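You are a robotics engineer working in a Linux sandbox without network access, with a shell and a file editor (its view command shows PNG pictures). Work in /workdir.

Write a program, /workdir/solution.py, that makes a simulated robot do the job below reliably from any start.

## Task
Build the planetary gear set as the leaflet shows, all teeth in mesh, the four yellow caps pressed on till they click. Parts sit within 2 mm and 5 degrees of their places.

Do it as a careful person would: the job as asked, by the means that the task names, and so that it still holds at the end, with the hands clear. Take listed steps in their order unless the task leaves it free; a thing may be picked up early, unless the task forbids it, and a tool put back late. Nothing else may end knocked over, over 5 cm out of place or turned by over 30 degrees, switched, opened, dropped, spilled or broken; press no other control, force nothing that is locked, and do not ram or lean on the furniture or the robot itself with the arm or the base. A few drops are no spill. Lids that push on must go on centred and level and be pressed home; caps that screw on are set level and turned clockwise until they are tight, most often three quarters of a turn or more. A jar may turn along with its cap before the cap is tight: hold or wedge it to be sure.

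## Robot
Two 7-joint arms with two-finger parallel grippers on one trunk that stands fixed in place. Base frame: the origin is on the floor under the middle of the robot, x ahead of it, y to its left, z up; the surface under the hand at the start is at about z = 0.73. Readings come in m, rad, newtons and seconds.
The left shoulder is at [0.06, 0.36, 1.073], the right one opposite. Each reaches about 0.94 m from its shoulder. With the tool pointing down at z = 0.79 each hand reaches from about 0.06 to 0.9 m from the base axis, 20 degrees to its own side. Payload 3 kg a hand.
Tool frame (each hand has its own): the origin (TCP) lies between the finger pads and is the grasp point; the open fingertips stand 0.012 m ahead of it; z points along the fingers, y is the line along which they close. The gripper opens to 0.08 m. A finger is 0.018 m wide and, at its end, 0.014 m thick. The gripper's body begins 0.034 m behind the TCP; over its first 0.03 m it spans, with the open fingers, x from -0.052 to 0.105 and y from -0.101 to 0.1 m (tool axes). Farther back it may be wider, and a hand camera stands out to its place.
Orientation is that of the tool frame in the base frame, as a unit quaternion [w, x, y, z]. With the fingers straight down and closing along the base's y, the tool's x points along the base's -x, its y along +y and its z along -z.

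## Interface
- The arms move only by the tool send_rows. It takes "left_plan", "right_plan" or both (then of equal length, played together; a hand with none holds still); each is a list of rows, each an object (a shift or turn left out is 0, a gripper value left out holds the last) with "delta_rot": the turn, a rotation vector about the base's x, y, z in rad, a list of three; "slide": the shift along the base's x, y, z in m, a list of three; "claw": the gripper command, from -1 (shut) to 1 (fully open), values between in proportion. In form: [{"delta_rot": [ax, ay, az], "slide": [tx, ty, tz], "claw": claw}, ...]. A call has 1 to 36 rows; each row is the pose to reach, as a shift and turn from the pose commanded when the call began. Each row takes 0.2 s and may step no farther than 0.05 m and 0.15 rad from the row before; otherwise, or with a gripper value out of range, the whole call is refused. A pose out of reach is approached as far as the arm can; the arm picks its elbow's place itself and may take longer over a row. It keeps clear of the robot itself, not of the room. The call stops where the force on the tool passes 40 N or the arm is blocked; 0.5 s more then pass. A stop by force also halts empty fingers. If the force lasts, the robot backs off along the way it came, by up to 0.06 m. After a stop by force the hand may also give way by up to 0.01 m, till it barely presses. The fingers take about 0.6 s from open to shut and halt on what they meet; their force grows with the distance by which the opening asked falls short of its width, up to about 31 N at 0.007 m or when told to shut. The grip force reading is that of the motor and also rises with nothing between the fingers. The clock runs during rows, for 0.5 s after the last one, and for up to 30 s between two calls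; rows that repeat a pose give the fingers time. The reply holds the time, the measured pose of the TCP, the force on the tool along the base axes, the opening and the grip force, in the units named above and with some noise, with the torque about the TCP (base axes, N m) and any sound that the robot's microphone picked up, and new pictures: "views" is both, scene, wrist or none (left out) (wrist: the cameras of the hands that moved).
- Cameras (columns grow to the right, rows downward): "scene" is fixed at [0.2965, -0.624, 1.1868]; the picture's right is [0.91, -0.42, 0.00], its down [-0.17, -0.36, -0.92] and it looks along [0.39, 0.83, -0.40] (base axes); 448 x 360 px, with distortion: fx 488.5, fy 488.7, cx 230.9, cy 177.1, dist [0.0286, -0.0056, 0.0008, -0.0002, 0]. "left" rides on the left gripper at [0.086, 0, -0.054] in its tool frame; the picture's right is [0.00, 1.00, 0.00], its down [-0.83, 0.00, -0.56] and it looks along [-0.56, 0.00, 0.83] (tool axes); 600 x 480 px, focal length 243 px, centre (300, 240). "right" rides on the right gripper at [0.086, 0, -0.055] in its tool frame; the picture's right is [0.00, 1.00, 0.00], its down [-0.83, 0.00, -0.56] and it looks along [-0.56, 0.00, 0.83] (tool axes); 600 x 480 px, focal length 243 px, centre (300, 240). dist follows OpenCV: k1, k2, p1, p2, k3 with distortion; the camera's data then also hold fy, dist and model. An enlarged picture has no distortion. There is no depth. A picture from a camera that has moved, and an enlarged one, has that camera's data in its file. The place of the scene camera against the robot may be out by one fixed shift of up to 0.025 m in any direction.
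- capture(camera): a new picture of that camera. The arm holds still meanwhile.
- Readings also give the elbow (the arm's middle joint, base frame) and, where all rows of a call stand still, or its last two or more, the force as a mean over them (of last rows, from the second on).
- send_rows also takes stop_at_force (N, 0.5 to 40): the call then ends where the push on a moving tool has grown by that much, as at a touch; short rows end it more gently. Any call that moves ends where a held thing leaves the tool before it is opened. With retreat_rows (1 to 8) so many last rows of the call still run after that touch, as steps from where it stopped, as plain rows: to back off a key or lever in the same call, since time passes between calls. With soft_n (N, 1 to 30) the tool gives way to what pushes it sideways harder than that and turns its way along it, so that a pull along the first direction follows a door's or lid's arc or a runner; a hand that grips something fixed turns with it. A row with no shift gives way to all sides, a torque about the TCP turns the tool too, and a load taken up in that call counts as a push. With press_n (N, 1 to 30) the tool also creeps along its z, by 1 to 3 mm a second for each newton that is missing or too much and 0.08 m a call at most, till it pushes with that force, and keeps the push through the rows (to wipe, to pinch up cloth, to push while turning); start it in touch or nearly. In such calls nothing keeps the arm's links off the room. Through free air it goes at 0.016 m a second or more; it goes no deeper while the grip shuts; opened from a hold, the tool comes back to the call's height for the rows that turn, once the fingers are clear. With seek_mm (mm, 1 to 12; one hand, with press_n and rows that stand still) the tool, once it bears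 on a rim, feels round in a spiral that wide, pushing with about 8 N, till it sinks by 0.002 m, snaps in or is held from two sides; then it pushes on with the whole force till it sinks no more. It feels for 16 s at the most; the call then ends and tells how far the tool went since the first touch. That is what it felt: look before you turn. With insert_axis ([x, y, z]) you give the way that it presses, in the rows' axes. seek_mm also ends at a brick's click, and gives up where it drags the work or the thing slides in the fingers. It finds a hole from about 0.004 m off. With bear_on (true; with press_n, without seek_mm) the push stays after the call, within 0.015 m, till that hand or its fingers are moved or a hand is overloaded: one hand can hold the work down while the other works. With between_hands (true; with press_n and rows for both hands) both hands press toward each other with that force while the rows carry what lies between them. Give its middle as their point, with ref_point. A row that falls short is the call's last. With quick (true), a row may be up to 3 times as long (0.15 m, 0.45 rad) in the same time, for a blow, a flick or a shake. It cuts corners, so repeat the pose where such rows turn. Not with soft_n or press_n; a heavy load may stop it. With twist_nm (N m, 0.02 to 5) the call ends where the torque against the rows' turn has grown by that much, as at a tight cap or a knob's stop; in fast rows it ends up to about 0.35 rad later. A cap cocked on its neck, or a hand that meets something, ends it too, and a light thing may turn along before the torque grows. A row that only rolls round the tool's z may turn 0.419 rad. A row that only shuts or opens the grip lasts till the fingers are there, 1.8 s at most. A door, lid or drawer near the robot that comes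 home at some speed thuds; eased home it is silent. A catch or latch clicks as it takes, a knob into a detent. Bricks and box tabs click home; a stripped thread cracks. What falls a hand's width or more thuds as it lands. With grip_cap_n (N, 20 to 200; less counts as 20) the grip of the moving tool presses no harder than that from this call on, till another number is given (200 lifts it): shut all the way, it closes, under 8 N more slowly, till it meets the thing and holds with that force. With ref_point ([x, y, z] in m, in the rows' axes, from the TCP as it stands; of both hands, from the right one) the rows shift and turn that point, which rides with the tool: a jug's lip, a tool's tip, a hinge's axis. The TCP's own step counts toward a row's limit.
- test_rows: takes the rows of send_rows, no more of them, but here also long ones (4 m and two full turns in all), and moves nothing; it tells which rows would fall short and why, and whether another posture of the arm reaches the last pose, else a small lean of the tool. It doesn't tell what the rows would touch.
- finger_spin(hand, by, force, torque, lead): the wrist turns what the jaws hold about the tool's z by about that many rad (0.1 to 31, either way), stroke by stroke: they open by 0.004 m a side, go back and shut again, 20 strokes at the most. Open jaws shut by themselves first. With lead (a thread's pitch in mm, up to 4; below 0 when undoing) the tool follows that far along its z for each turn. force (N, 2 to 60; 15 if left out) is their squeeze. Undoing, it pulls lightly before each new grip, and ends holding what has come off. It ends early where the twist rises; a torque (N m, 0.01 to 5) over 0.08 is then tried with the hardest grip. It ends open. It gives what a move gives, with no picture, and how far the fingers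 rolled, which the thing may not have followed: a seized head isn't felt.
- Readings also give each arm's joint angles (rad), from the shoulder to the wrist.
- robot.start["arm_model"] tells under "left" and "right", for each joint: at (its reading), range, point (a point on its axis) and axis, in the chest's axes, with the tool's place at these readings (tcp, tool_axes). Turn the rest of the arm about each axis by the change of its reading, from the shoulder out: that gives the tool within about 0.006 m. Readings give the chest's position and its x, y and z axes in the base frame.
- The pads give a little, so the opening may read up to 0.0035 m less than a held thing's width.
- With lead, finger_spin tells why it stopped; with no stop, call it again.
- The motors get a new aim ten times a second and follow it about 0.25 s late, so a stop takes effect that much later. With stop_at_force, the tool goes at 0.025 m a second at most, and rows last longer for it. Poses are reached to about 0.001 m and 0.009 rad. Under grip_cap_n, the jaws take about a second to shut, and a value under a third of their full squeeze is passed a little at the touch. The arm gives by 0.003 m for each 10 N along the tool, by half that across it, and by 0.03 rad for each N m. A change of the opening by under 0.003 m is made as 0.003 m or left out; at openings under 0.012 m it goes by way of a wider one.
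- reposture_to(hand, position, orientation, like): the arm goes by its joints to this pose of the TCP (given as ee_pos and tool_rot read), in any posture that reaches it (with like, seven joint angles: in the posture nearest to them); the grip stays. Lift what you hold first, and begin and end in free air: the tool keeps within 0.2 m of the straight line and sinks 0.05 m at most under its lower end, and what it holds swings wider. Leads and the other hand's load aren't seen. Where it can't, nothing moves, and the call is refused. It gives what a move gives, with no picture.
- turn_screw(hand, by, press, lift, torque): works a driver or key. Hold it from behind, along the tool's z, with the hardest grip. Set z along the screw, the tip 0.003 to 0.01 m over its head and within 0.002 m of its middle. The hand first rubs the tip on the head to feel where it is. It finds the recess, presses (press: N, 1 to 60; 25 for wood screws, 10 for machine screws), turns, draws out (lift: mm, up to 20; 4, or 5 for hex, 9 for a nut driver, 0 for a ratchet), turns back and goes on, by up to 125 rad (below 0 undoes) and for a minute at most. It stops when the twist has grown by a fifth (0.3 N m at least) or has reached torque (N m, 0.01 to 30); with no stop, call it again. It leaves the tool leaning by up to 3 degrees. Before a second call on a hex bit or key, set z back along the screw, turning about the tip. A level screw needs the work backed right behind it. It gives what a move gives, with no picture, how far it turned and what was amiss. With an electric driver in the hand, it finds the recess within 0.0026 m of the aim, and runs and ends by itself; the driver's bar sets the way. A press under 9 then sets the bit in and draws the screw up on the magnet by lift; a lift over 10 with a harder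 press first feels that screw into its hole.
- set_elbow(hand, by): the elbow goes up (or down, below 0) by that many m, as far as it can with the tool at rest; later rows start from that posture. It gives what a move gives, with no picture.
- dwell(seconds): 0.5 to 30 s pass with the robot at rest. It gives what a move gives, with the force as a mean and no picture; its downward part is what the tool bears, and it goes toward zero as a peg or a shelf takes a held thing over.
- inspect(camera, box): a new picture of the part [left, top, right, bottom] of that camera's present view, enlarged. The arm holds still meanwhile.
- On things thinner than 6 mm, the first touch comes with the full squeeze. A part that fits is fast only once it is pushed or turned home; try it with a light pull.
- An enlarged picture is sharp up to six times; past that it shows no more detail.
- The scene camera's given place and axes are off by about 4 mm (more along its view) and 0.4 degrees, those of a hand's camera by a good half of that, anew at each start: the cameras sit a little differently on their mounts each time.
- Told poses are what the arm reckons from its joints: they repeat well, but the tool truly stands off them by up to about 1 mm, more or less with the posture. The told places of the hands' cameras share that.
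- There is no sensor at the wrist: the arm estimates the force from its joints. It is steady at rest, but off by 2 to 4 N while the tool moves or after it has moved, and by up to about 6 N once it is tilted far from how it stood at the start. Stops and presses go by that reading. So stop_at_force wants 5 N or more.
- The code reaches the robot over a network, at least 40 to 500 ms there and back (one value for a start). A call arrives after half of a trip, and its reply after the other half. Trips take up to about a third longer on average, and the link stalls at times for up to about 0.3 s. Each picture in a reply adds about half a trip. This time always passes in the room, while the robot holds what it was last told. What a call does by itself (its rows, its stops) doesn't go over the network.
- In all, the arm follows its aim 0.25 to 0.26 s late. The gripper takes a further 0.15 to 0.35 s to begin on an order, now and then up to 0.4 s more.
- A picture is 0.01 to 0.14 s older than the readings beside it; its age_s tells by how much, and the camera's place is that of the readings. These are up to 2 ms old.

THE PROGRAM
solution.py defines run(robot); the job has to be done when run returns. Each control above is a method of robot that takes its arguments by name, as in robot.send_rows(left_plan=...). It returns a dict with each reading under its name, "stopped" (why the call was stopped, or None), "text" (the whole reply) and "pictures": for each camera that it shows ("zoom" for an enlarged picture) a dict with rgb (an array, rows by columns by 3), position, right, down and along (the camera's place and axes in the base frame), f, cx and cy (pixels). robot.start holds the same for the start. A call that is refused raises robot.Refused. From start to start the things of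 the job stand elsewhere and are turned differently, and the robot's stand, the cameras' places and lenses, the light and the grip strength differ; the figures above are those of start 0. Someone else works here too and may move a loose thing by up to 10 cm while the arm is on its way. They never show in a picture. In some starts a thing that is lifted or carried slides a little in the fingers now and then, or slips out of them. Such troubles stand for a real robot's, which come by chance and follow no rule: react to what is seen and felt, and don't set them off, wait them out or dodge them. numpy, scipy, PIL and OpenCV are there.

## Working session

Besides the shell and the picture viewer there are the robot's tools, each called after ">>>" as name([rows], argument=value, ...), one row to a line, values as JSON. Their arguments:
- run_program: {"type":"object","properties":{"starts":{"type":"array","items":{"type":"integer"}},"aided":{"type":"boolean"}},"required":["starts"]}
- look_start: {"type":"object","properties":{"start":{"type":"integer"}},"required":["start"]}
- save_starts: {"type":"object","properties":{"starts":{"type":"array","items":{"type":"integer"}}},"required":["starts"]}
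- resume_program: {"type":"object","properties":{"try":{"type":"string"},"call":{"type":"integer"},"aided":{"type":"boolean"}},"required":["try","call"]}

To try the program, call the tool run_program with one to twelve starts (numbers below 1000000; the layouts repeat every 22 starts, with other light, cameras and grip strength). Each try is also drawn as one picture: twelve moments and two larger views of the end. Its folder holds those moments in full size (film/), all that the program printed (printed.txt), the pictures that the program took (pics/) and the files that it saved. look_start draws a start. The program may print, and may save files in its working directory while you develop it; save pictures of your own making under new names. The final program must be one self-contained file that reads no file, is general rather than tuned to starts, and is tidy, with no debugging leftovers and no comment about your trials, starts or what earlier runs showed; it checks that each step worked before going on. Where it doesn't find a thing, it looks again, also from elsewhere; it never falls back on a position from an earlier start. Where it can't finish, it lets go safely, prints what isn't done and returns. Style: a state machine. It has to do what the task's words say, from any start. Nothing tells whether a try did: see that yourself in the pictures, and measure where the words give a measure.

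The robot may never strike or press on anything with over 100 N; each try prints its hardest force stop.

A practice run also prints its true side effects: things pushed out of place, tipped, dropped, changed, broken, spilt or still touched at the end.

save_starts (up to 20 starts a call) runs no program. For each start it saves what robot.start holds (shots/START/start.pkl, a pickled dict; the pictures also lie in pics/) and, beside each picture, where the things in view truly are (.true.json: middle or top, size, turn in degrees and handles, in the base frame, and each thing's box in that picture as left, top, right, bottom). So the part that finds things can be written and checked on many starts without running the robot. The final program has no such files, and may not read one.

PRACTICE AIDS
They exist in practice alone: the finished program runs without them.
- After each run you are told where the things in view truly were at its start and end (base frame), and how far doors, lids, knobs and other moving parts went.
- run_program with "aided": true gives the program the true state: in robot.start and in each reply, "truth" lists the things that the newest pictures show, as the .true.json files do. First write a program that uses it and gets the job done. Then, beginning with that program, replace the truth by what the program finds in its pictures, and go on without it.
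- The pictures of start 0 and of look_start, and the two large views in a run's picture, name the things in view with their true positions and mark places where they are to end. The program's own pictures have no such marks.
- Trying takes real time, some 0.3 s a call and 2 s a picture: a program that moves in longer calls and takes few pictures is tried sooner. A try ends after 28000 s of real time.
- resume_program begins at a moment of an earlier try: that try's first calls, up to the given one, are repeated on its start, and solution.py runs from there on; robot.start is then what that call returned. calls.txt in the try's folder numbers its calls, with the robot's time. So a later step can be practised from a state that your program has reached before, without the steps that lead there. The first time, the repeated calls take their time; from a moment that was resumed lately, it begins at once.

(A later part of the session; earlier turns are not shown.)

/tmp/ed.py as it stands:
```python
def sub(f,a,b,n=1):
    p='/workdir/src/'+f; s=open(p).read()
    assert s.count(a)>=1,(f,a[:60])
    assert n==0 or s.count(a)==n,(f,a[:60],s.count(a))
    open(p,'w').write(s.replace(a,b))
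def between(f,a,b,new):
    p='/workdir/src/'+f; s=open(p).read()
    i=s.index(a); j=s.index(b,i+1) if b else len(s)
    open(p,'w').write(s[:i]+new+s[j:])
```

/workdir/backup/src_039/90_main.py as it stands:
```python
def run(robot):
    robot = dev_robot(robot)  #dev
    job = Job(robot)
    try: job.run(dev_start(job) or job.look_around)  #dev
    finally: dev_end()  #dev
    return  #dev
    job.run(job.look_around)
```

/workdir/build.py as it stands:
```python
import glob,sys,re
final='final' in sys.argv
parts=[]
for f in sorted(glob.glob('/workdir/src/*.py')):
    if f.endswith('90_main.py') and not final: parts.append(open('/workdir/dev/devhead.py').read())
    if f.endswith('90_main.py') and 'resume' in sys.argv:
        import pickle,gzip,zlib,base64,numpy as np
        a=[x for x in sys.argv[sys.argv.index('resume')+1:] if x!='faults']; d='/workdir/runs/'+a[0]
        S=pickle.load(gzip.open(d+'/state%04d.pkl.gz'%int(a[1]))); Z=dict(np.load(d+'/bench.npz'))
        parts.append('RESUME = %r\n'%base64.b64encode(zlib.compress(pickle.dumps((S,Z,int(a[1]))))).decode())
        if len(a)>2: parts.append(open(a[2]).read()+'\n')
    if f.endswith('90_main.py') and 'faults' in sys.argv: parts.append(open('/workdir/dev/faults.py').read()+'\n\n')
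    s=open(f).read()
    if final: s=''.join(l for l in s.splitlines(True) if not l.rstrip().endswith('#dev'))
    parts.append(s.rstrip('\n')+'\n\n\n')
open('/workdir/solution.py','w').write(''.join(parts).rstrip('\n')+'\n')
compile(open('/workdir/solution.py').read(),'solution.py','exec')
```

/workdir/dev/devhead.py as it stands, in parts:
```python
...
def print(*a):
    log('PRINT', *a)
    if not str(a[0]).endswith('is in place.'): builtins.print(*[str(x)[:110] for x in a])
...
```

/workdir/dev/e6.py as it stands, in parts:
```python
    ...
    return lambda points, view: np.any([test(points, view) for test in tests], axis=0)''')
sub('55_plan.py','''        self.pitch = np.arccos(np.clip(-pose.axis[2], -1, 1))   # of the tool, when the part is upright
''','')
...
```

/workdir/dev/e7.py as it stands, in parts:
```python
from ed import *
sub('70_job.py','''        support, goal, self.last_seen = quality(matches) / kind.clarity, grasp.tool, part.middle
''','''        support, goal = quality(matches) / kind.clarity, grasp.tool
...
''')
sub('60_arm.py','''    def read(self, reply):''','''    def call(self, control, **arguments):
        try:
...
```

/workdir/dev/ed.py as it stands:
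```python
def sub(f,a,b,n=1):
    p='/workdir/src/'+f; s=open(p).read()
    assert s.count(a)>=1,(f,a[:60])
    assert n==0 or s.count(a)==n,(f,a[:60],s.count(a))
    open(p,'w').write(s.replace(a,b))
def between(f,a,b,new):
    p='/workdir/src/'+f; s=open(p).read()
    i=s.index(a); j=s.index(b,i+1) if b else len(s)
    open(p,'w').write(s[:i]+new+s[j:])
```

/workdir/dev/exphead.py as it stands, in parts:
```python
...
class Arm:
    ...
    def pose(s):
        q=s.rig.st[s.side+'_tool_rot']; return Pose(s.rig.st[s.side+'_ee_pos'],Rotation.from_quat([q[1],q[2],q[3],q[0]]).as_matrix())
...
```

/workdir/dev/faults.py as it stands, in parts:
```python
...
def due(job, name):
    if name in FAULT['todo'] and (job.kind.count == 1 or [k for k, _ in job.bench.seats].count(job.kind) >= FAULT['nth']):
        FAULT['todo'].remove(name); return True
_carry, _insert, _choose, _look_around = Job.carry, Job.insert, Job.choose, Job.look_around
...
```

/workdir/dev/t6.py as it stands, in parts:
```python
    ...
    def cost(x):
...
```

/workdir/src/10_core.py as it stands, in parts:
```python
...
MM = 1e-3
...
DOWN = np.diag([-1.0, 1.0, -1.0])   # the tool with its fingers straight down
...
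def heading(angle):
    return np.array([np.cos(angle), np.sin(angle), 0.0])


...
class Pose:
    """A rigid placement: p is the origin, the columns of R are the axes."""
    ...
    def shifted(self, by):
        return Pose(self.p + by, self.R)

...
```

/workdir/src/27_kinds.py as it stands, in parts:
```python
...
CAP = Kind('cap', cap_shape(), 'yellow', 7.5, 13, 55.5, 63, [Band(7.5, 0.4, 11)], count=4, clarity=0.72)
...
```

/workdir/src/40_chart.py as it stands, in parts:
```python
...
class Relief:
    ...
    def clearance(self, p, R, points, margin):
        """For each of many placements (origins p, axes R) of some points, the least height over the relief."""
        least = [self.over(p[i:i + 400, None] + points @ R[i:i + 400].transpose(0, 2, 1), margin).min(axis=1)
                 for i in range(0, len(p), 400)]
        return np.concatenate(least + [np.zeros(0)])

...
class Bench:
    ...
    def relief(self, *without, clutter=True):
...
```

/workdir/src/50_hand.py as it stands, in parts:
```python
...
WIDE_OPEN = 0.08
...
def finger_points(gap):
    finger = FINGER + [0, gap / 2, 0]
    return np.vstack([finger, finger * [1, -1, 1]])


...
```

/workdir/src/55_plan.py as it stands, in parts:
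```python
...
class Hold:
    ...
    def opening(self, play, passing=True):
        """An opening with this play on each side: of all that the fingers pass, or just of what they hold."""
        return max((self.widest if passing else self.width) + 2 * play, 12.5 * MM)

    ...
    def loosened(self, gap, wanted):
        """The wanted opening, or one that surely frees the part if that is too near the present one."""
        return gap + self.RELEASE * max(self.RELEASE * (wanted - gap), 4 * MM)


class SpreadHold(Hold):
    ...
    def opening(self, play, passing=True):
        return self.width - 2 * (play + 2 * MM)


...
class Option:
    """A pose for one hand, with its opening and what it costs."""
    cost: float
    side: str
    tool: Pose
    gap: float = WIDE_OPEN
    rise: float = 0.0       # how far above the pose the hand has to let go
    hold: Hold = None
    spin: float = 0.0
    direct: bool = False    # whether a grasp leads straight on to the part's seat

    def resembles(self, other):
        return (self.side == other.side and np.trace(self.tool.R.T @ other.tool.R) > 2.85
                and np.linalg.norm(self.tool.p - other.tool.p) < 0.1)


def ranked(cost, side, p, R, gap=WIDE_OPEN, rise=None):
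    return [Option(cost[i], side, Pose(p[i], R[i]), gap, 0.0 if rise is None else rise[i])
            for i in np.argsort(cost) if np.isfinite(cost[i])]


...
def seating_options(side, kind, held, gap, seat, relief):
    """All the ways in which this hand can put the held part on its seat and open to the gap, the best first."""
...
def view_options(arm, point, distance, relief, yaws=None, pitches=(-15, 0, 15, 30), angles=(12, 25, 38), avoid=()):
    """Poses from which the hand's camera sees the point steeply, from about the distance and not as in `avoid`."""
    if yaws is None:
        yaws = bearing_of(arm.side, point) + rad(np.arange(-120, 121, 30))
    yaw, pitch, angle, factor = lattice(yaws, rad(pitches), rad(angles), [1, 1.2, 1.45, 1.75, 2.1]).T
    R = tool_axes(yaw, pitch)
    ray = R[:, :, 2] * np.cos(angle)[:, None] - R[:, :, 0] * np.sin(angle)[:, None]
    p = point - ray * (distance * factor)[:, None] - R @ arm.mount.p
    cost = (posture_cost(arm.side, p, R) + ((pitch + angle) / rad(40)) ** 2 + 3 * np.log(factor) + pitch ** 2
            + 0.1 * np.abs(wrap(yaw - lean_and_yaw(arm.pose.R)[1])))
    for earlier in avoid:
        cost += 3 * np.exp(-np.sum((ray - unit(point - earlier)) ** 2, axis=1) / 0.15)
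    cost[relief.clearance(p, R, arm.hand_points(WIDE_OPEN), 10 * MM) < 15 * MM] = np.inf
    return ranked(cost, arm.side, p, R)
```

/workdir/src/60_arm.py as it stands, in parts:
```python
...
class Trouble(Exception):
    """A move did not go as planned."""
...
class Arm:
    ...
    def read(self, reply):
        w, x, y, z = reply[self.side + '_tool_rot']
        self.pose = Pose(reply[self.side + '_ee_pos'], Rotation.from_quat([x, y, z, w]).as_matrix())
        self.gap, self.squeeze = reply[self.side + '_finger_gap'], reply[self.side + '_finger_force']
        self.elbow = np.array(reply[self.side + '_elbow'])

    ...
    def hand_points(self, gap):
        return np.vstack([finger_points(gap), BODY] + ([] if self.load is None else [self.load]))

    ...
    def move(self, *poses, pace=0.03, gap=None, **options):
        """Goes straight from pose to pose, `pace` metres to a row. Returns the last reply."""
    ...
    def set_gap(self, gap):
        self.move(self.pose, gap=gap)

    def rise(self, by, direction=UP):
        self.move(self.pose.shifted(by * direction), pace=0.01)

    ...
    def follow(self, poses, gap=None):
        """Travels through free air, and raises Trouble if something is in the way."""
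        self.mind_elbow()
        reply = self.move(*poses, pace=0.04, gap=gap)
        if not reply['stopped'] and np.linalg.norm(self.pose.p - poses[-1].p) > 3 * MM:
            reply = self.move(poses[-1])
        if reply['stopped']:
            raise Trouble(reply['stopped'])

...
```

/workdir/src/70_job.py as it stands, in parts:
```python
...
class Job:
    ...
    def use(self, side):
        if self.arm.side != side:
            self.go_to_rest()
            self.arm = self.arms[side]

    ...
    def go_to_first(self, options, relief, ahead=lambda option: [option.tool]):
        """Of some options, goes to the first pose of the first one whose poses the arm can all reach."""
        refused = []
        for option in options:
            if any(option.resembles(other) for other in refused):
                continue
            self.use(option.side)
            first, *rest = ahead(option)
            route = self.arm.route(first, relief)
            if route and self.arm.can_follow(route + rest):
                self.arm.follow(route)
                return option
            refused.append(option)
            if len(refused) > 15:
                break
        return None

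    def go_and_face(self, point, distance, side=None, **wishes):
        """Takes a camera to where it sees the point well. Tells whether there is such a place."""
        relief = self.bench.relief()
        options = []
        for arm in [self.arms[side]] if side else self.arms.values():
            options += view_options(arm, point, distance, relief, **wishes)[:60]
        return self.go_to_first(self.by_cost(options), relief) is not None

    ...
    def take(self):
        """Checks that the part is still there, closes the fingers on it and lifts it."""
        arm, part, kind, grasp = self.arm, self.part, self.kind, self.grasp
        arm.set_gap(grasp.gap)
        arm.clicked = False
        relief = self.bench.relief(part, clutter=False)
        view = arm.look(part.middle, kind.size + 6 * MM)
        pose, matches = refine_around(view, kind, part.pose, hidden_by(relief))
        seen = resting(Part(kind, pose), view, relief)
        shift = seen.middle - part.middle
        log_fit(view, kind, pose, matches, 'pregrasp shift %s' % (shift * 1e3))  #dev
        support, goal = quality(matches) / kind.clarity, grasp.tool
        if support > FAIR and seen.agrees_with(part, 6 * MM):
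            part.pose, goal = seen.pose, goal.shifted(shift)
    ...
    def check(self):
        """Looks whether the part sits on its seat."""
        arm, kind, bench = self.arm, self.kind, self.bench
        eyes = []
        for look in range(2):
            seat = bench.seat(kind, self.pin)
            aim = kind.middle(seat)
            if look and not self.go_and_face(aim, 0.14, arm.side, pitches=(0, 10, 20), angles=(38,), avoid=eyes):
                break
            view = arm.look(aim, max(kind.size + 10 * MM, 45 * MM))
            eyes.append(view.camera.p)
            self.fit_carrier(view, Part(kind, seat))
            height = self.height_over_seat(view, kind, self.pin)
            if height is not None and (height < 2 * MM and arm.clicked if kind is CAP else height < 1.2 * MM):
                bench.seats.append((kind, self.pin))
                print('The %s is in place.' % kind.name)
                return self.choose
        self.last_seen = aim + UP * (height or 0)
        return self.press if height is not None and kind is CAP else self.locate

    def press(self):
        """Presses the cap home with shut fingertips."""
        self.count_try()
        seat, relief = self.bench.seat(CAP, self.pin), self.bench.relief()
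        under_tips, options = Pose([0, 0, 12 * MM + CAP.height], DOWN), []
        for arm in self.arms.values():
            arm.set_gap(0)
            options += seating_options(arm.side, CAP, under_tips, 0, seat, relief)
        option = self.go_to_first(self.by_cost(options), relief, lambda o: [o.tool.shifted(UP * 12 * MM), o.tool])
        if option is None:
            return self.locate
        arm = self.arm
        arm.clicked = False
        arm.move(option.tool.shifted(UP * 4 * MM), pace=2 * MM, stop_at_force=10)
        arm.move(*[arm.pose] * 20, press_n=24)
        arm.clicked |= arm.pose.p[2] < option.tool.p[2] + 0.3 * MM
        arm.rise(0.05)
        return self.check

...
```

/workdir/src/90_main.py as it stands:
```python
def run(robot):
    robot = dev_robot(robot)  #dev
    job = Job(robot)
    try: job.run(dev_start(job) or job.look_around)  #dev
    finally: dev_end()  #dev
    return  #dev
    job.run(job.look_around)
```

```bash
cd /workdir; n=$(grep -n "^stock" runs/039_start108/log.txt | sed -n 2p | cut -d: -f1); sed -n "$((n-10)),$((n+60))p" runs/039_start108/log.txt | cut -c1-250; cat src/27_kinds.py | sed -n 1,76p
```

```text
   v77 cap q 0.90 n 60 at [ 767.9 -148.7  745.4] tilt 0.6 examine hover -0.2 support 1.26
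 #267 r t393 p [ 685.4 -228.5  841.4] e [ 1.7 -1.4  0.7] 0.4 F [1.9, 1.5, 0.8] gap 79.9/0N el 10/-320 j 0.1,0.6,0.1   
   examine [ 632.2  -211.81  745.14] cap [(0.8, 0, np.float64(-0.2))]
   v78 cap q 0.80 n 80 at [ 629.4 -209.7  745.3] tilt 0.2 examine hover -0.2 support 1.11
 #270 r t397 p [ 829.9 -256.8  836.6] e [0.6 1.5 0.4] 0.3 F [0.7, -0.6, -1.0] gap 79.9/0N el 4/-322 j 0.1,1.0,0.0   
   examine [ 779.35 -238.62  745.36] cap [(0.82, 0, np.float64(0.1))]
   v79 cap q 0.82 n 80 at [ 778.2 -239.4  745.7] tilt 0.2 examine hover 0.1 support 1.14
 #273 r t401 p [745.5   2.4 836.6] e [ 0.1 -0.2  0.4] 0.2 F [1.5, 0.8, 0.7] gap 79.9/0N el 3/-216 j 0.5,1.0,0.0   
   examine [698.77  29.25 735.66] cap [(0.83, 0, np.float64(0.3))]
   v80 cap q 0.83 n 80 at [695.1  30.3 736.8] tilt 0.3 examine hover 0.3 support 1.16
stock [('ring ', [788, 498, 751], 7), ('carri', [729, 343, 747], 0), ('pilot', [557, 412, 745], 0), ('sun g', [524, 303, 750], 18), ('plane', [702, -244, 747], 0), ('plane', [622, -264, 743], 23), ('plane', [611, -15, 747], 0), ('plane', [530, -109, 
== choose None None call 274 t 401.3 rt 570
 #275 r t409 p [ 380.8 -342.  1029.7] e [ 0.8 -1.  -0.3] 0.6 F [0.4, 1.4, -0.7] gap 79.9/0N el 24/-391 j 0.2,-0.7,-0.1   
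 #277 l t413 p [601.  133.8 809.5] e [ 0.1 -0.6  1. ] 0.6 F [-1.4, -1.2, 0.4] gap 79.9/0N el -15/261 j 0.4,0.5,0.0   
   plan left cost 5.8 direct True tilt 6 pitch 15 held [ 6.52  0.   12.93] lean 20 roll 2 twist -9 gap 33.0
== take thrust ring None call 277 t 412.7 rt 582
 #278 l t414 p [600.9 134.2 808.5] e [-0.1  0.4 -1. ] 0.5 F [-1.6, -0.5, 0.5] gap 33.5/0N el -18/258 j 0.5,0.5,-0.0   
   v81 thrust ring q 0.74 n 112 at [602.2 136.1 764.1] tilt 0.0 pregrasp shift [ 2.06 -0.49 -2.02]
 #280 l t416 p [602.8 133.7 796.4] e [-0.4 -0.5 -0.1] 0.3 F [-2.8, -1.7, 0.7] gap 33.5/0N el -15/257 j 0.4,0.6,0.0   
 #281 l t418 p [603.2 135.  778.1] e [-0.3  0.2  1.6] 0.5 F [-3.0, -1.4, 2.8] gap 33.7/1N el -10/259 j 0.4,0.6,0.1 stop_at_force  
 #282 l t419 p [603.7 135.3 778.3] e [0.5 0.3 0.2] 0.6 F [-0.9, -2.2, 2.6] gap 24.7/30N el -7/261 j 0.4,0.6,0.1   
 #283 l t422 p [603.1 135.6 837. ] e [-0.6  0.3 -1.3] 0.5 F [-1.8, -2.1, -0.7] gap 24.8/30N el -19/264 j 0.5,0.4,-0.0   
   v82 thrust ring q 0.75 n 173 at [601.7 136.6 822.8] tilt 0.8 held moved [-0.24  0.3   0.03] 0.7
== carry thrust ring None call 284 t 421.6 rt 596
 #286 l t424 p [604.  134.7 831.5] e [ 0.5 -0.1  0.4] 0.3 F [-0.3, -2.0, 1.4] gap 24.8/30N el -2/284 j 0.3,0.5,0.1   
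== line_up thrust ring None call 286 t 424.3 rt 600
   v83 thrust ring q 0.74 n 174 at [602.8 135.4 817.4] tilt 0.3 held moved [ 0.33 -0.23 -0.18] 0.1
   v83 carrier q 0.66 n 629 at [602.  136.  770.3] tilt 0.0 carrier moved [0.09 0.03 0.32] 0.03
   off [ 0.82 -0.56  1.07] askew 0.3 phase -107
 #288 l t426 p [602.4 135.2 830.3] e [-0.9  0.1 -0.3] 0.3 F [-1.1, -2.1, 0.2] gap 24.8/30N el -2/283 j 0.3,0.5,0.1   
   v84 thrust ring q 0.73 n 174 at [601.5 135.9 816.1] tilt 0.1 held moved [-0.02  0.01  0.02] 0.0
   v84 carrier q 0.67 n 636 at [602.2 136.  770.3] tilt 0.0 carrier moved [ 0.19 -0.01 -0.03] 0.01
   off [-0.68 -0.1  -0.2 ] askew 0.2 phase -107
 #290 l t428 p [603.5 134.8 830. ] e [-0.  -0.2 -0.6] 0.3 F [-1.6, -1.9, 0.3] gap 24.8/30N el -2/283 j 0.3,0.5,0.1   
   v85 thrust ring q 0.74 n 174 at [602.3 135.5 815.9] tilt 0.2 held moved [ 0.01 -0.01 -0.  ] 0.0
   v85 carrier q 0.67 n 635 at [602.  136.  770.3] tilt 0.0 carrier moved [-0.14 -0.01 -0.03] -0.00
   off [ 0.25 -0.43 -0.35] askew 0.2 phase -107
== insert thrust ring None call 291 t 427.8 rt 609
 #292 l t433 p [603.  135.4 778.4] e [-0.4  0.4 -0.2] 0.3 F [-1.1, -2.2, 0.3] gap 24.8/30N el 10/284 j 0.2,0.6,0.2 stop_at_force  
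   above seat -0.1 [-0.35  0.38 -0.16]
 #293 l t435 p [602.9 135.4 778.4] e [-0.1  0.   0. ] 0.1 F [-1.7, -1.9, 0.5] gap 30.8/0N el 11/284 j 0.2,0.6,0.2   
 #294 l t438 p [603.  136.  851.5] e [0.1 0.6 0.1] 0.0 F [-1.4, -1.1, -1.8] gap 30.8/0N el -4/287 j 0.3,0.4,0.1   
== check thrust ring None call 294 t 437.6 rt 622
   v86 carrier q 0.75 n 668 at [602.  136.1 770.2] tilt 0.0 carrier moved [-0.04  0.12 -0.07] 0.03
   v86 thrust ring q 0.75 n 68 at [601.9 136.2 764.1] tilt 0.2 seat off [-0.04  0.14 -0.13] height -0.27
PRINT The thrust ring is in place.
== choose thrust ring None call 295 t 437.6 rt 623
 #297 l t446 p [520.3 303.2 794. ] e [ 0.3 -0.1  0.2] 0.3 F [0.6, -2.9, -0.1] gap 30.8/0N el -39/296 j 0.4,0.4,-0.1   
   plan left cost 0.3 direct True tilt 18 pitch 5 held [-1.94  0.   30.17] lean 13 roll 0 twist 7 gap 29.0
== take sun gear None call 297 t 446.2 rt 637
 #298 l t448 p [519.5 303.  794.1] e [-0.8 -0.2  0.1] 0.2 F [-0.1, -2.1, 0.1] gap 27.7/0N el -39/296 j 0.4,0.4,-0.1   
   v87 sun gear q 0.71 n 341 at [523.7 303.4 749.9] tilt 17.6 pregrasp shift [ 0.22 -0.    0.07]
 #300 l t449 p [521.4 303.4 783.7] e [ 1.1  0.1 -0.2] 0.1 F [-0.7, -2.3, 0.9] gap 27.7/0N el -34/300 j 0.3,0.4,-0.1   
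 #301 l t452 p [519.3 304.  763.8] e [-1.   0.7 -0.1] 0.1 F [-1.9, -1.6, 0.8] gap 27.7/0N el -25/306 j 0.2,0.5,0.0 stop_at_force  
 #302 l t453 p [519.3 303.8 763.9] e [ 0.  -0.2  0.1] 0.1 F [-1.9, -1.3, 0.5] gap 21.6/30N el -24/307 j 0.2,0.5,0.0   
 #303 l t454 p [519.5 303.7 784.1] e [ 0.2 -0.1  0.2] 0.0 F [-0.5, -1.6, -1.9] gap 21.6/31N el -33/301 j 0.3,0.4,-0.1   
   v88 sun gear q 0.69 n 264 at [523.9 303.2 769.6] tilt 17.5 held moved [-0.54  0.04  0.21] 0.1
== carry sun gear None call 304 t 454.3 rt 648
 #306 l t458 p [602.5 135.8 845.3] e [ 0.1 -0.5 -0.2] 0.1 F [0.0, -0.3, -0.5] gap 21.4/30N el -50/229 j 0.8,0.5,-0.4   
== line_up sun gear None call 306 t 458.1 rt 653
   v89 sun gear q 0.64 n 273 at [602.1 136.5 827.7] tilt 2.5 held moved [-1.3   0.19 -2.7 ] 2.7
   v89 carrier q 0.74 n 677 at [601.8 136.  770. ] tilt 0.0 carrier moved [-0.13 -0.12 -0.2 ] -0.08
   off [-0.31  0.92 -1.77] askew 7.3 phase 32
 #308 l t460 p [601.8 135.7 848. ] e [-0.4 -0.6  0.9] 0.2 F [-0.5, -0.6, -2.0] gap 21.4/30N el -46/235 j 0.7,0.5,-0.3   
   v90 sun gear q 0.63 n 272 at [601.9 135.2 830.2] tilt 0.1 held moved [-0.06 -0.    0.06] 0.0
   v90 carrier q 0.76 n 703 at [602.  135.9 770. ] tilt 0.0 carrier moved [ 0.17 -0.02 -0.02] -0.02
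   off [-0.14 -0.75  0.73] askew 0.1 phase 31
 #310 l t462 p [602.3 136.8 847.2] e [-0.1  0.6  0.2] 0.2 F [-1.1, -1.2, -1.2] gap 21.4/30N el -47/235 j 0.7,0.5,-0.3   
   v91 sun gear q 0.64 n 272 at [602.2 136.  829.4] tilt 0.1 held moved [ 0.03  0.01 -0.01] 0.0
   v91 carrier q 0.76 n 711 at [602.  135.8 770. ] tilt 0.0 carrier moved [-0.06 -0.14  0.03] -0.00
   off [ 0.26  0.18 -0.1 ] askew 0.2 phase 28
class Band:
    """A stretch of a part's wall that the pads can hold: its radius and its ends, given in mm."""

    def __init__(self, radius, low, high, cost=0.0):
        self.radius, self.low, self.high, self.cost = radius * MM, low * MM, high * MM, cost


class Kind:
    """What is known of one sort of part. Lengths are given in mm and kept in m."""

    def __init__(self, name, shape, colour, radius, height, seat=0, entry=0, bands=(), count=1, period=0.0, phases=1,
                 two_sided=False, max_tilt=180, clarity=0.6):
        self.name, self.shape, self.colour, self.bands, self.count = name, shape, colour, bands, count
        self.radius, self.height = radius * MM, height * MM
        self.seat = seat * MM             # height of its foot over the table when it is in place
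        self.entry = entry * MM           # height of the top of what it is threaded on
        self.period = period              # turn about the axis after which it looks the same; 0: any
        self.phases = phases              # how many turns within a period a search tries
        self.two_sided = two_sided        # either end may be up
        self.max_tilt = rad(90 if two_sided else max_tilt)
        self.clarity = clarity            # the support that its edges get in a plain picture
        self.size = np.hypot(self.radius, self.height / 2)
        self.surface = shape.surface()
        self.outline = self.surface[ConvexHull(self.surface).vertices]

    def middle(self, pose):
        return pose.p + pose.axis * self.height / 2

    def with_middle(self, point, R):
        return Pose(point - R[:, 2] * self.height / 2, R)

    def end_for_end(self, pose):
        return self.with_middle(self.middle(pose), pose.R * [1, -1, -1])

    def righted(self, pose):
        """The same placement, described with the axis upward where either end will do."""
        return self.end_for_end(pose) if self.two_sided and pose.axis[2] < 0 else pose


CARRIER = Kind('carrier', carrier_shape(), 'blue', 55, 80, period=np.pi)
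THRUST = Kind('thrust ring', thrust_shape(), 'brass', 13, 4, 32, 80, [Band(13, 0, 4)], two_sided=True,
              clarity=0.72)
SUN = Kind('sun gear', sun_shape(), 'grey', 17.6, 31, 36, 80, [Band(11, 14, 30.5), Band(17.6, 0, 14, cost=1)],
           period=np.pi / 8)
BUSH = Kind('bush', bush_shape(), 'copper', 9.52, 18.55, 32, 63, [Band(6.22, 4.1, 18.1), Band(9.52, 0, 4.1, cost=2)],
            count=4)
PLANET = Kind('planet gear', planet_shape(), 'grey', 15.6, 14, 36, 63, [Band(15.6, 1.5, 12.5)], count=4,
              period=np.pi / 7, phases=4, two_sided=True)
RING = Kind('ring gear', ring_shape(), 'grey', 52, 29.75, 32, 63, period=np.pi / 22, max_tilt=30, clarity=0.56)
PLATE = Kind('carrier plate', plate_shape(), 'red', 38.5, 15, 50, 67, [Band(16.5, 4.8, 15)],
             period=np.pi / 2, phases=12)
CAP = Kind('cap', cap_shape(), 'yellow', 7.5, 13, 55.5, 63, [Band(7.5, 0.4, 11)], count=4, clarity=0.72)
BEARING = Kind('pilot bearing', bearing_shape(), 'grey', 16, 10, 67, 80, [Band(15.95, 0.4, 9.6)], two_sided=True,
               clarity=0.68)
THRUST_STAND = 8 * MM   # height of the stand on which the thrust ring may wait
LEAFLET_ORDER = (THRUST, SUN, BUSH, PLANET, RING, PLATE, CAP, BEARING)


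def seat_place(kind, pin):
    """Where a part's foot belongs in the carrier's frame: on one of the four pins, or in the middle for None."""
    return UP * kind.seat + (0 if pin is None else 30 * MM * heading(pin * np.pi / 2))


def assembly(seats):
    """The carrier and its seated parts as one thing. The ring gear has play, so it only counts as a solid."""
    whole = copy.copy(CARRIER)
    whole.shape = copy.copy(CARRIER.shape)
    for kind, pin in seats:
        shape = kind.shape
        if kind is RING:
            shape = Shape()
            shape.tube(0, 17, 43, 53, wall=False)
            shape.tube(16, 30.5, 47, 53, wall=False)
        whole.shape.join(shape, seat_place(kind, pin), fine=kind is PLATE)
    return whole
```

```bash
cd /workdir; cat src/25_parts.py; sed -n 96,140p src/27_kinds.py; cat dev/lib.py | head -80
```

```text
def bored_profile(outside, bore, bevel):
    """A closed profile: the outside from foot to top, then down a bevelled bore."""
    height = outside[-1][1]
    inside = [(bore + bevel, height), (bore, height - bevel), (bore, bevel), (bore + bevel, 0)]
    return inside[-1:] + outside + inside + outside[:1]


def disc_profile(radius, z0, z1, bevel=0.42):
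    return [(radius - bevel, z0), (radius, z0 + bevel), (radius, z1 - bevel), (radius - bevel, z1)]


def hub_profile(radius, z0, z1, bevel=0.42):
    return [(radius, z0), (radius, z1 - bevel), (radius - bevel, z1)]


def thrust_shape():
    s = Shape()
    s.lathe(bored_profile(disc_profile(13, 0, 4), 6.15, 0.65))
    s.tube(0, 4, 6.15, 13)
    return s


def bearing_shape():
    s = Shape()
    s.lathe(bored_profile(disc_profile(15.95, 0, 10), 6.15, 0.65))
    s.lathe([(15, 10), (13.45, 10), (13.05, 9.6), (8.95, 9.6), (8.55, 10), (7, 10)])
    s.lathe([(7, 0), (8.55, 0), (8.95, 0.4), (13.05, 0.4), (13.45, 0), (15, 0)])
    s.tube(0, 10, 6.15, 15.95)
    return s


def sun_shape():
    s = Shape()
    s.lathe(bored_profile(disc_profile(13.75, 0, 14) + hub_profile(11, 14, 31), 6.15, 0.65))
    s.tube(0, 14, 6.15, 13.75, wall=False)
    s.tube(13.4, 31, 6.15, 11)
    s.teeth(16, 13.75, 17.6, 0, 14, (1.6, 1.3, 0.55), 1.9)
    return s


def bush_shape():
    s = Shape()
    s.lathe(bored_profile(disc_profile(9.52, 0, 4.1) + hub_profile(6.22, 4.1, 18.55), 4.12, 0.45), count=30)
    s.tube(0, 4.1, 4.12, 9.52)
    s.tube(3.5, 18.55, 4.12, 6.22)
    return s


def planet_shape():
    s = Shape()
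    s.lathe(bored_profile(disc_profile(11.75, 0, 14), 6.3, 0.8))
    s.tube(0, 14, 6.3, 11.75, wall=False)
    s.teeth(14, 11.75, 15.6, 0, 14, (1.5, 1.35, 0.55), 1.8)
    return s


def ring_shape():
    s = Shape()
    s.lathe([(46.7, 0), (52, 0), (52, 16.7), (52, 29.4), (51.65, 29.75), (48.5, 29.75), (48.15, 29.4),
             (48.15, 16.3), (46.7, 16.3), (46.7, 0)], count=90)
    s.tube(0, 16.3, 46.7, 52)
    s.tube(15.7, 29.75, 48.15, 52)
    s.teeth(44, 46.7, 42.5, 0, 18, (1.8, 1.2, 0.7), 1.7)
    return s


def plate_shape():
    s = Shape()
    s.lathe([(16.5, 0), (16.5, 15), (11.9, 15), (11.3, 14.4), (11.3, 0), (16.5, 0)])
    s.tube(0, 15, 11.3, 16.5)
    for angle in np.arange(4) * np.pi / 2:
        e, side = heading(angle), heading(angle + np.pi / 2)
        s.lathe([(8.5, 4.8), (4.35, 4.8), (4.35, 0), (8.5, 0)], 30 * e[:2], 16, fine=True)
        s.lathe([(0, 0), (8.5, 0), (8.5, 4.8), (0, 4.8)], 30 * e[:2], 14,
                (angle - np.pi / 2, angle + np.pi / 2), fine=True)
        s.tube(0, 4.8, 4.35, 8.5, 30 * e[:2], wall=False)
        s.tube(0, 4.8, 0, 8.5, 19 * e[:2], wall=False)
        for n in (side, -side):
            s.line(14 * e + 8.5 * n + 4.8 * UP, 30 * e + 8.5 * n + 4.8 * UP, UP, n)
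            s.line(14 * e + 8.5 * n, 30 * e + 8.5 * n, -UP, n)
    return s


def cap_shape():
    s = Shape()
    s.lathe([(4.12, 8), (4.12, 0.63), (4.75, 0), (7.15, 0), (7.5, 0.35), (7.5, 8.25), (7.5, 11), (6.3, 13), (0, 13)],
            count=30)
    s.tube(0, 11, 4.12, 7.5)
    s.tube(8, 13, 0, 6.3, wall=False)
    return s


def carrier_shape():
    s = Shape()
    s.lathe([(54.85, 24), (54.85, 31.5), (54.35, 32), (0, 32)], count=100)
    s.tube(24, 32, 0, 54.85)
    pins = [((0, 0), 6, 80, 1.5, 2.25)] + [(30 * heading(k * np.pi / 2)[:2], 3.95, 63, 1, 1.5) for k in range(4)]
    for k, (at, r, top, inset, drop) in enumerate(pins):
        s.lathe([(9, 32), (r, 32), (r, top - drop), (r - inset, top), (0, top)], at, 20, fine=k > 0)
        s.tube(31.4, top - drop, 0, r, at)
        s.tube(top - drop - 1, top, 0, r - inset, at, wall=False)
    corners = np.array([(74.7, 64.7, 15.4), (-74.7, 64.7, 15.4), (-74.7, -64.7, 15.4), (74.7, -64.7, 15.4)])
    for a, b in zip(corners, np.roll(corners, -1, axis=0)):
        s.line(a, b, UP, np.cross(b - a, UP), 30)
    s.flats = lattice(span(-75, 75, 1), span(-65, 65, 1), [15.4]) * MM
    return s




import os; os.environ['OPENBLAS_NUM_THREADS']='1'; os.environ['OMP_NUM_THREADS']='1'
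import sys,pickle,glob,time
sys.path.insert(0,'/workdir/dev')
for _f in sorted(glob.glob('/workdir/src/[0-8]*.py')): exec(compile(open(_f).read(),_f,'exec'))
cv2.setNumThreads(1)
def log(*a): print(*a)
from mont import mont
from data import load
np.set_printoptions(precision=2,suppress=True,linewidth=200)
def mkview(pic,corr=Pose()):
    M=np.array([pic['right'],pic['down'],pic['along']]).T; u,_,vt=np.linalg.svd(M)
    return View(pic['rgb'],pic['f'],(pic['cx']-.5,pic['cy']-.5),Pose(pic['position'],u@vt),corr)
def overlay(v,shape,pose,hidden=None,fine=True,z=1):
    m=Matches(v,shape,pose,1.5,hidden,fine); im=cv2.resize(v.rgb,None,fx=z,fy=z,interpolation=cv2.INTER_CUBIC)
    for p,w in zip(m.pixels,m.weight):
        cv2.circle(im,tuple(np.round(((p+.5)*z-.5)*8).astype(int)),8,(0,255,0) if w>0.25 else (255,0,255),-1,cv2.LINE_AA,3)
    return im
KN=dict(thrust=THRUST,sun=SUN,bush=BUSH,planet=PLANET,ring=RING,plate=PLATE,cap=CAP,bearing=BEARING,carrier=CARRIER)
TN={'thrust ring':THRUST,'sun gear':SUN,'flanged bush':BUSH,'planet gear':PLANET,'ring gear':RING,'carrier plate':PLATE,'retaining cap':CAP,'pilot bearing':BEARING,'planet carrier':CARRIER}
KINDS=LEAFLET_ORDER
RUNS=[r.split('/')[-1] for r in sorted(glob.glob('/workdir/runs/00[56]*'))]

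import gzip,json
from PIL import Image
class Run:
    def __init__(s,name):
        s.dir='/workdir/runs/'+name; s.V=pickle.load(open(s.dir+'/views.pkl','rb')); s.files=sorted(glob.glob(s.dir+'/pics/*_zoom.png'),key=lambda f:int(f.split('/')[-1].split('_')[0]))
    def view(s,i):
        m=s.V[i]; v=View(np.array(Image.open(s.files[i]).convert('RGB')),m['f'],m['centre'],Pose(*m['told']),Pose(*m['corr']),m['tc']); v.tool=Pose(*m['tool']); v.gap=m['gap']; return v
    def hidden(s,i,*things): return hidden_by(*things)
    def drawn(s,i,which=None):
        im=s.view(i).rgb.copy()
        for k,f in enumerate(s.V[i]['fits']):
            if which is None or k in which:
                for p,w in zip(f['pixels'],f['weight']): cv2.circle(im,tuple(np.round(p*8).astype(int)),8,(0,255,0) if w>0.25 else (255,0,255),-1,cv2.LINE_AA,3)
        return im
    def fit(s,i,name):
        return [Pose(*f['pose']) for f in s.V[i]['fits'] if f['kind'].startswith(name)][-1]
    def bench(s,call):
        f=[f for f in sorted(glob.glob(s.dir+'/state*.gz')) if int(f[-11:-7])<=call][-1]; return bench_from(pickle.load(gzip.open(f)),np.load(s.dir+'/bench.npz'))
BYNAME={k.name:k for k in LEAFLET_ORDER}
def bench_from(S,Z):
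    B=Bench(); B.ground,B.top,B.bare=Z['ground'],Z['top'],Z['bare']; B.carrier=Part(CARRIER,Pose(*S['carrier'])); B.seats=[(BYNAME[k],p) for k,p in S['seats']]
    B.loose=[Part(BYNAME[k],Pose(*p)) for k,p in S['loose']]; B.posts=S['posts']; B.mesh=S.get('mesh',0j); B.clutter=np.unpackbits(S['clutter'])[:CELLS[0]*CELLS[1]].reshape(CELLS)>0; return B
```

```bash
cd /workdir/dev && python3 - <<'EOF'
from ed import *
sub('55_plan.py', """    cost[relief.clearance(p, R, arm.hand_points(WIDE_OPEN), 10 * MM) < 15 * MM] = np.inf
""", """    open_or_shut = np.vstack([arm.hand_points(WIDE_OPEN), finger_points(0)])
    cost[relief.clearance(p, R, open_or_shut, 10 * MM) < 15 * MM] = np.inf
""")
sub('55_plan.py', """    gap: float = WIDE_OPEN
""", """    gap: float = None       # an empty hand goes there with this opening, a full one lets go with it
""")
sub('55_plan.py', '''"""A pose for one hand, with its opening and what it costs."""''', '''"""A pose for one hand, and what it costs."""''')
sub('55_plan.py', "def ranked(cost, side, p, R, gap=WIDE_OPEN, rise=None):", "def ranked(cost, side, p, R, gap=None, rise=None):")
sub('70_job.py', """            self.use(option.side)
            first, *rest = ahead(option)
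""", """            self.use(option.side)
            if self.held is None and option.gap is not None:
                self.arm.set_gap(option.gap)
            first, *rest = ahead(option)
""")
sub('70_job.py', """        arm.set_gap(grasp.gap)
        arm.clicked = False
""", """        arm.clicked = False
""")
sub('70_job.py', """        under_tips, options = Pose([0, 0, 12 * MM + CAP.height], DOWN), []
        for arm in self.arms.values():
            arm.set_gap(0)
            options += seating_options(arm.side, CAP, under_tips, 0, seat, relief)
""", """        under_tips = Pose([0, 0, 12 * MM + CAP.height], DOWN)
        options = [option for side in self.arms for option in seating_options(side, CAP, under_tips, 0, seat, relief)]
""")
EOF
cd /workdir; grep -n "\.gap" src/55_plan.py src/70_job.py; grep -h "gap" runs/039_start10[2-5]/log.txt | grep -A1 "plan " | head -0; grep -h -A2 "   plan" runs/039_start10[2-9]/log.txt | grep -v "^--" | awk '/plan/{g=$NF} /#/{for(i=1;i<=NF;i++) if($i=="gap"){split($(i+1),a,"/"); printf "%.1f ", a[1]-g}}'
```

```text
src/70_job.py:132:            if self.held is None and option.gap is not None:
src/70_job.py:133:                self.arm.set_gap(option.gap)
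src/70_job.py:270:        if self.grasp.hold.is_empty(self.arm.gap):
src/70_job.py:276:        arm.set_gap(hold.loosened(arm.gap, gap))
src/70_job.py:278:            arm.set_gap(hold.loosened(arm.gap, arm.gap))
src/70_job.py:412:        if not grasp.hold.reads_as(arm.gap):
src/70_job.py:434:        self.let_go(option.gap)
src/70_job.py:511:        self.let_go(self.seating.gap)
src/70_job.py:588:        if self.held is not None and not self.grasp.hold.is_empty(arm.gap):
src/70_job.py:599:            arm.set_gap(self.grasp.hold.loosened(arm.gap, self.grasp.gap))
-0.2 1.5 -0.1 1.0 1.3 1.0 -538.4 -582.8 -628.8 -671.8 0.4 -0.5 -0.2 0.7 1.0 0.7 -0.8 -0.2 -0.9 0.4 -1.8 -1.8 -1.8 -597.2 -643.1 -687.6 -727.8 -0.3 0.0 0.0 1.0 1.0 -0.8 1.0 -0.7 0.5 1.8 0.0 1.1 1.1 1.1 -606.2 -651.4 -696.8 -742.6 -786.4 -0.1 0.0 -0.4 1.0 0.7 0.7 -0.8 -0.2 1.7 0.1 1.1 0.9 -0.5 0.1 -652.8 -706.3 -763.5 -817.0 -865.7 0.0 0.0 0.2 0.5 1.0 1.0 -1.0 0.0 -1.2 -1.0 0.1 0.5 1.8 0.1 1.3 -0.3 1.3 -0.6 -1.9 -647.4 -690.6 -728.6 -770.2 -821.6 0.3 0.2 0.2 1.0 1.0 1.0 -0.3 -0.4 -1.2 0.0 0.0 1.1 -1.6 0.4 -628.2 -672.0 -744.3 -790.1 -842.0 -0.4 -0.3 0.2 -1.1 0.4 0.9 1.2 1.2 0.2 0.1 0.5 -1.3 0.4 1.1 -1.6 1.1 -825.5 -879.5 -925.6 -976.1 0.0 0.0 0.0 0.9 1.0 0.1 1.0 0.2 -0.4 1.7 -0.1 1.0 1.0 -0.2 0.9 -643.4 -699.1 -755.2 -812.7 -0.2 -0.2 0.3 0.0 1.1 0.5 1.0 0.0 
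```

```bash
cd /workdir/dev && python3 - <<'EOF'
from ed import *
sub('70_job.py', """            if look and not self.go_and_face(aim, 0.14, arm.side, pitches=(0, 10, 20), angles=(38,), avoid=eyes):
                break
""", """            from_the_side = dict(pitches=(0, 10, 20), angles=(38,), avoid=eyes)
            if look and not self.go_and_face(aim, 0.14 + kind.height, arm.side, **from_the_side):
                break
""")
sub('60_arm.py', """            reply = self.move(poses[-1])
""", """            reply = self.move(poses[-1], stop_at_force=12)
""")
EOF
cd /workdir; sed -n 1,200p dev/faults.py; sed -n '/== recover/,/== choose/p' runs/039_start111/log.txt | cut -c1-200 | head -70
```

```text
# fault injection for practice runs only
FAULT = {}
def faults_init(job):
    if FAULT: return
    import zlib
    rng = FAULT['rng'] = np.random.default_rng(zlib.crc32(DEV['robot'].start['pictures']['left']['rgb'].tobytes()) + int(job.arms['left'].pose.p[1] * 1e4) % 1000)
    names = FAULT_NAMES
    FAULT['todo'] = sorted({str(n) for n in rng.choice(names, FAULT_COUNT, replace=False)})
    FAULT['nth'] = int(rng.integers(4))
    print('FAULTS', ' '.join(FAULT['todo']), FAULT['nth'])
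def due(job, name):
    if name in FAULT['todo'] and (job.kind.count == 1 or [k for k, _ in job.bench.seats].count(job.kind) >= FAULT['nth']):
        FAULT['todo'].remove(name); return True
_carry, _insert, _choose, _look_around = Job.carry, Job.insert, Job.choose, Job.look_around
def look_around(self):
    faults_init(self); return _look_around(self)
def carry(self):
    faults_init(self)
    arm, kind, rng = self.arm, self.kind, FAULT['rng']; short = kind.name.replace('carrier ', '').replace('pilot ', '').split()[0]
    if due(self, short + '@stuck'):
        print('FORCED STUCK', short); raise Stuck('forced')
    near = due(self, short + '@carrier'); far = not near and due(self, short + '@way')
    if near or far:
        relief = self.bench.relief(); gap = self.grasp.hold.opening(SEATING_PLAY, passing=False)
        o = seating_options(arm.side, kind, self.held, gap, self.bench.seat(kind, self.pin), relief)[0]
        route = arm.route(o.tool.shifted(UP * (CARRIER.height + 5 * MM - kind.seat)), relief)
        fine = [Pose(a.p + s * (b.p - a.p), a.R) for a, b in zip(route[:-1], route[1:]) for s in (0, .2, .4, .6, .8)] + route[-1:]
        D = np.array([np.linalg.norm((p.p - o.tool.p)[:2]) for p in fine])
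        d = rng.uniform(8, 70) * MM if near else rng.uniform(0.1, max(D[0], 0.11))
        k = int(np.argmax(D < d)); arm.follow(route[:k // 5 + 1] + [fine[k]])
        print('DROP', short, 'at %.0f mm' % (D[k] * 1e3))
        arm.set_gap(self.grasp.hold.loosened(arm.gap, self.grasp.hold.opening(3.5 * MM))); arm.set_gap(self.grasp.hold.GRIP)
        raise Trouble('forced drop')
    return _carry(self)
def insert(self):
    arm, kind = self.arm, self.kind
    if kind is CAP and due(self, 'nopress'):
        print('NOPRESS'); arm.move(self.seated_tool().shifted(UP * 2.5 * MM), pace=2.5 * MM, stop_at_force=6)
        self.let_go(self.seating.gap); arm.move(arm.pose.shifted(UP * 8 * MM), arm.pose.shifted(UP * (CARRIER.height + 25 * MM - kind.seat)), pace=8 * MM)
        return self.check
    return _insert(self)
def choose(self):
    faults_init(self)
    b = self.bench
    if 'push' in FAULT['todo'] and len(b.seats) >= 2 + 4 * FAULT['nth'] and self.held is None:
        FAULT['todo'].remove('push'); arm = self.arm; c = b.carrier.pose; rng = FAULT['rng']
        top = Pose(c.p + UP * 0.084, tool_axes(bearing_of(arm.side, c.p)))
        route = arm.route(top.shifted(UP * 0.03), b.relief())
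        if route and arm.can_follow(route + [top]):
            arm.follow(route); arm.set_gap(0.03); arm.move(top, pace=5 * MM, stop_at_force=10); arm.set_gap(0)
            d = rng.uniform(0.02, 0.09); end = top.shifted([-d, 0, 0.002]).turned(UP * rng.uniform(-0.15, 0.15), top.p + [-d, 0, 0])
            arm.move(top.shifted(UP * 0.002), end, pace=5 * MM); arm.set_gap(0.03); arm.rise(0.08); print('PUSHED', round(d, 3))
    return _choose(self)
Job.carry, Job.insert, Job.choose, Job.look_around = carry, insert, choose, look_around
FAULT_NAMES = ['thrust@carrier', 'bush@carrier', 'bush@way', 'planet@way', 'ring@carrier', 'plate@carrier', 'plate@way', 'cap@carrier', 'cap@way', 'bearing@way', 'nopress', 'nopress', 'push', 'push', 'push']
FAULT_NAMES = ['thrust@stuck', 'bush@stuck', 'planet@stuck', 'ring@stuck', 'plate@stuck', 'cap@stuck', 'bearing@stuck', 'push']
FAULT_COUNT = 3
== recover planet gear 3 call 255 t 360.6 rt 604
 #256 r t362 p [ 714.4 -162.7  832.4] e [-0.5  0.2 -0.2] 0.2 F [2.1, 0.2, -1.0] gap 0.0/32N el 4/-287 j 0.3,0.7,0.0   
== locate planet gear 3 call 256 t 362.2 rt 606
 #258 r t363 p [ 765.4 -147.2  845.3] e [-0.6  0.2  0.4] 0.3 F [-0.9, 0.3, 1.0] gap 0.0/32N el 8/-283 j 0.2,0.9,0.1   
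   examine [ 715.16 -161.66  746.  ] planet gear [(0.07, 5, np.float64(-1.2))]
   v74 planet gear q 0.07 n 225 at [ 714.5 -185.6  746.8] tilt 5.4 examine hover -0.3 support 0.12
== search planet gear 3 call 259 t 363.4 rt 609
 #261 r t366 p [ 739.9 -149.6  925.6] e [ 0.1 -0.9 -0.1] 0.2 F [0.7, 0.7, 1.0] gap 0.0/32N el 10/-284 j 0.2,0.8,0.1   
 #264 r t368 p [ 769.8 -202.9  843.7] e [-0.5  0.4 -1.2] 0.1 F [-0.1, 0.3, 0.8] gap 0.0/31N el 5/-303 j 0.2,0.8,0.0   
   examine [ 718.49 -213.66  745.94] planet gear [(0.57, 0, np.float64(1.2))]
   v76 planet gear q 0.57 n 223 at [ 718.4 -213.8  747.3] tilt 0.4 examine hover 1.2 support 0.95
 #267 r t373 p [ 706.2 -198.1  833.9] e [-0.4  1.   0.4] 0.4 F [1.6, 1.0, 1.0] gap 0.0/32N el 67/-362 j -0.1,0.7,0.4   
   examine [ 718.49 -213.66  745.94] planet gear [(0.65, 1, np.float64(0.3)), (0.65, 1, np.float64(0.3))]
   v77 planet gear q 0.65 n 269 at [ 718.4 -214.1  746.4] tilt 0.7 examine hover 0.3 support 1.09
== choose planet gear 3 call 268 t 373.4 rt 624
== recover ring gear None call 387 t 559.1 rt 921
 #388 l t560 p [811.2 421.4 770.7] e [ 0.4 -0.2  0. ] 0.0 F [0.5, -1.2, 0.2] gap 59.2/0N el -38/348 j 0.1,1.1,-0.3   
 #389 l t562 p [810.8 421.1 810.4] e [-0.4 -0.3 -0.3] 0.0 F [-0.7, 0.9, -1.2] gap 59.2/0N el -42/343 j 0.1,1.0,-0.3   
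== locate ring gear None call 389 t 561.9 rt 925
 #391 l t565 p [830.8 466.5 867.9] e [-0.2  0.   0.4] 0.3 F [-0.4, 0.9, -1.2] gap 59.2/0N el -49/354 j 0.1,1.1,-0.5   
   examine [810.48 421.86 754.17] ring gear [(0.37, 2, np.float64(-12.2)), (0.35, 8, np.float64(-8.8)), (0.59, 1, np.float64(0.1))]
   v110 ring gear q 0.59 n 742 at [810.4 420.9 754.5] tilt 0.7 examine hover 0.1 support 1.06
== choose ring gear None call 392 t 564.6 rt 930
== recover cap 0 call 463 t 671.2 rt 1138
 #464 r t673 p [580.3 -38.2 809.9] e [-0.1  0.3 -0.3] 0.1 F [0.5, 0.0, 0.4] gap 0.0/32N el 4/-237 j 0.5,0.7,0.0   
== locate cap 0 call 464 t 672.6 rt 1139
 #466 r t674 p [627.7 -35.5 836.6] e [ 0.2 -0.5  0.2] 0.3 F [0.8, 0.4, -0.7] gap 0.0/32N el -6/-229 j 0.6,0.6,-0.0   
   examine [573.88 -35.96 736.5 ] cap [(0.45, 90, np.float64(-1.0))]
   v130 cap q 0.45 n 95 at [595.1 -39.9 746.1] tilt 90.2 examine hover -0.3 support 0.62
 #469 r t679 p [564.  -17.3 825.5] e [0.  0.9 0.3] 0.5 F [1.2, 0.8, 1.3] gap 0.0/32N el 58/-277 j 0.2,0.6,0.4   
   examine [573.88 -35.96 736.5 ] cap [(0.38, 96, np.float64(0.1))]
   v131 cap q 0.38 n 91 at [597.8 -44.9 747. ] tilt 96.4 examine hover 0.1 support 0.53
== search cap 0 call 470 t 679.0 rt 1149
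 #472 r t683 p [597.5 -24.9 925.4] e [-1.1 -1.9 -0.3] 0.5 F [0.2, 0.2, 0.7] gap 0.0/32N el 15/-254 j 0.4,0.5,0.1   
 #475 r t685 p [659.  -58.  836.7] e [0.6 0.6 0.3] 0.4 F [0.8, 0.7, 0.8] gap 0.0/32N el 15/-256 j 0.4,0.7,0.1   
   examine [610.11 -81.76 745.35] cap [(0.67, 90, np.float64(1.3))]
   v133 cap q 0.67 n 137 at [608.9 -82.2 747.1] tilt 90.2 examine hover 0.6 support 0.92
 #478 r t687 p [600.1 -85.5 807. ] e [-0.8 -0.8  0.1] 0.4 F [1.3, 0.7, 0.7] gap 0.0/32N el 6/-256 j 0.4,0.6,0.0   
   examine [610.11 -81.76 745.35] cap [(0.74, 89, np.float64(0.6)), (0.74, 89, np.float64(0.5))]
   v134 cap q 0.74 n 159 at [608.8 -82.5 747.1] tilt 89.5 examine hover 0.6 support 1.03
== choose cap 0 call 479 t 687.2 rt 1161
```

```bash
cd /workdir && python3 - <<'EOF'
s=open('dev/faults.py').read()
s=s.replace("""    near = due(self""","""    if due(self, short + '@top'):
        state = _carry(self)
        if state != self.line_up: return state
        d = rng.uniform(1, 5.5) * MM; arm.move(arm.pose.shifted(d * heading(rng.uniform(0, 6.3))))
        print('DROP', short, 'on top at %.1f mm' % (d * 1e3))
        arm.set_gap(self.grasp.hold.loosened(arm.gap, self.grasp.hold.opening(3.5 * MM))); arm.rise(0.02); arm.set_gap(self.grasp.hold.GRIP)
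        raise Trouble('forced drop')
    near = due(self""",1)
s=s.replace("FAULT_COUNT = 3","FAULT_NAMES = ['thrust@top', 'sun@top', 'bush@top', 'planet@top', 'ring@top', 'plate@top', 'cap@top', 'bearing@top', 'nopress']\nFAULT_COUNT = 3")
open('dev/faults.py','w').write(s)
EOF
python3 build.py faults
```

```text
(no output)
```

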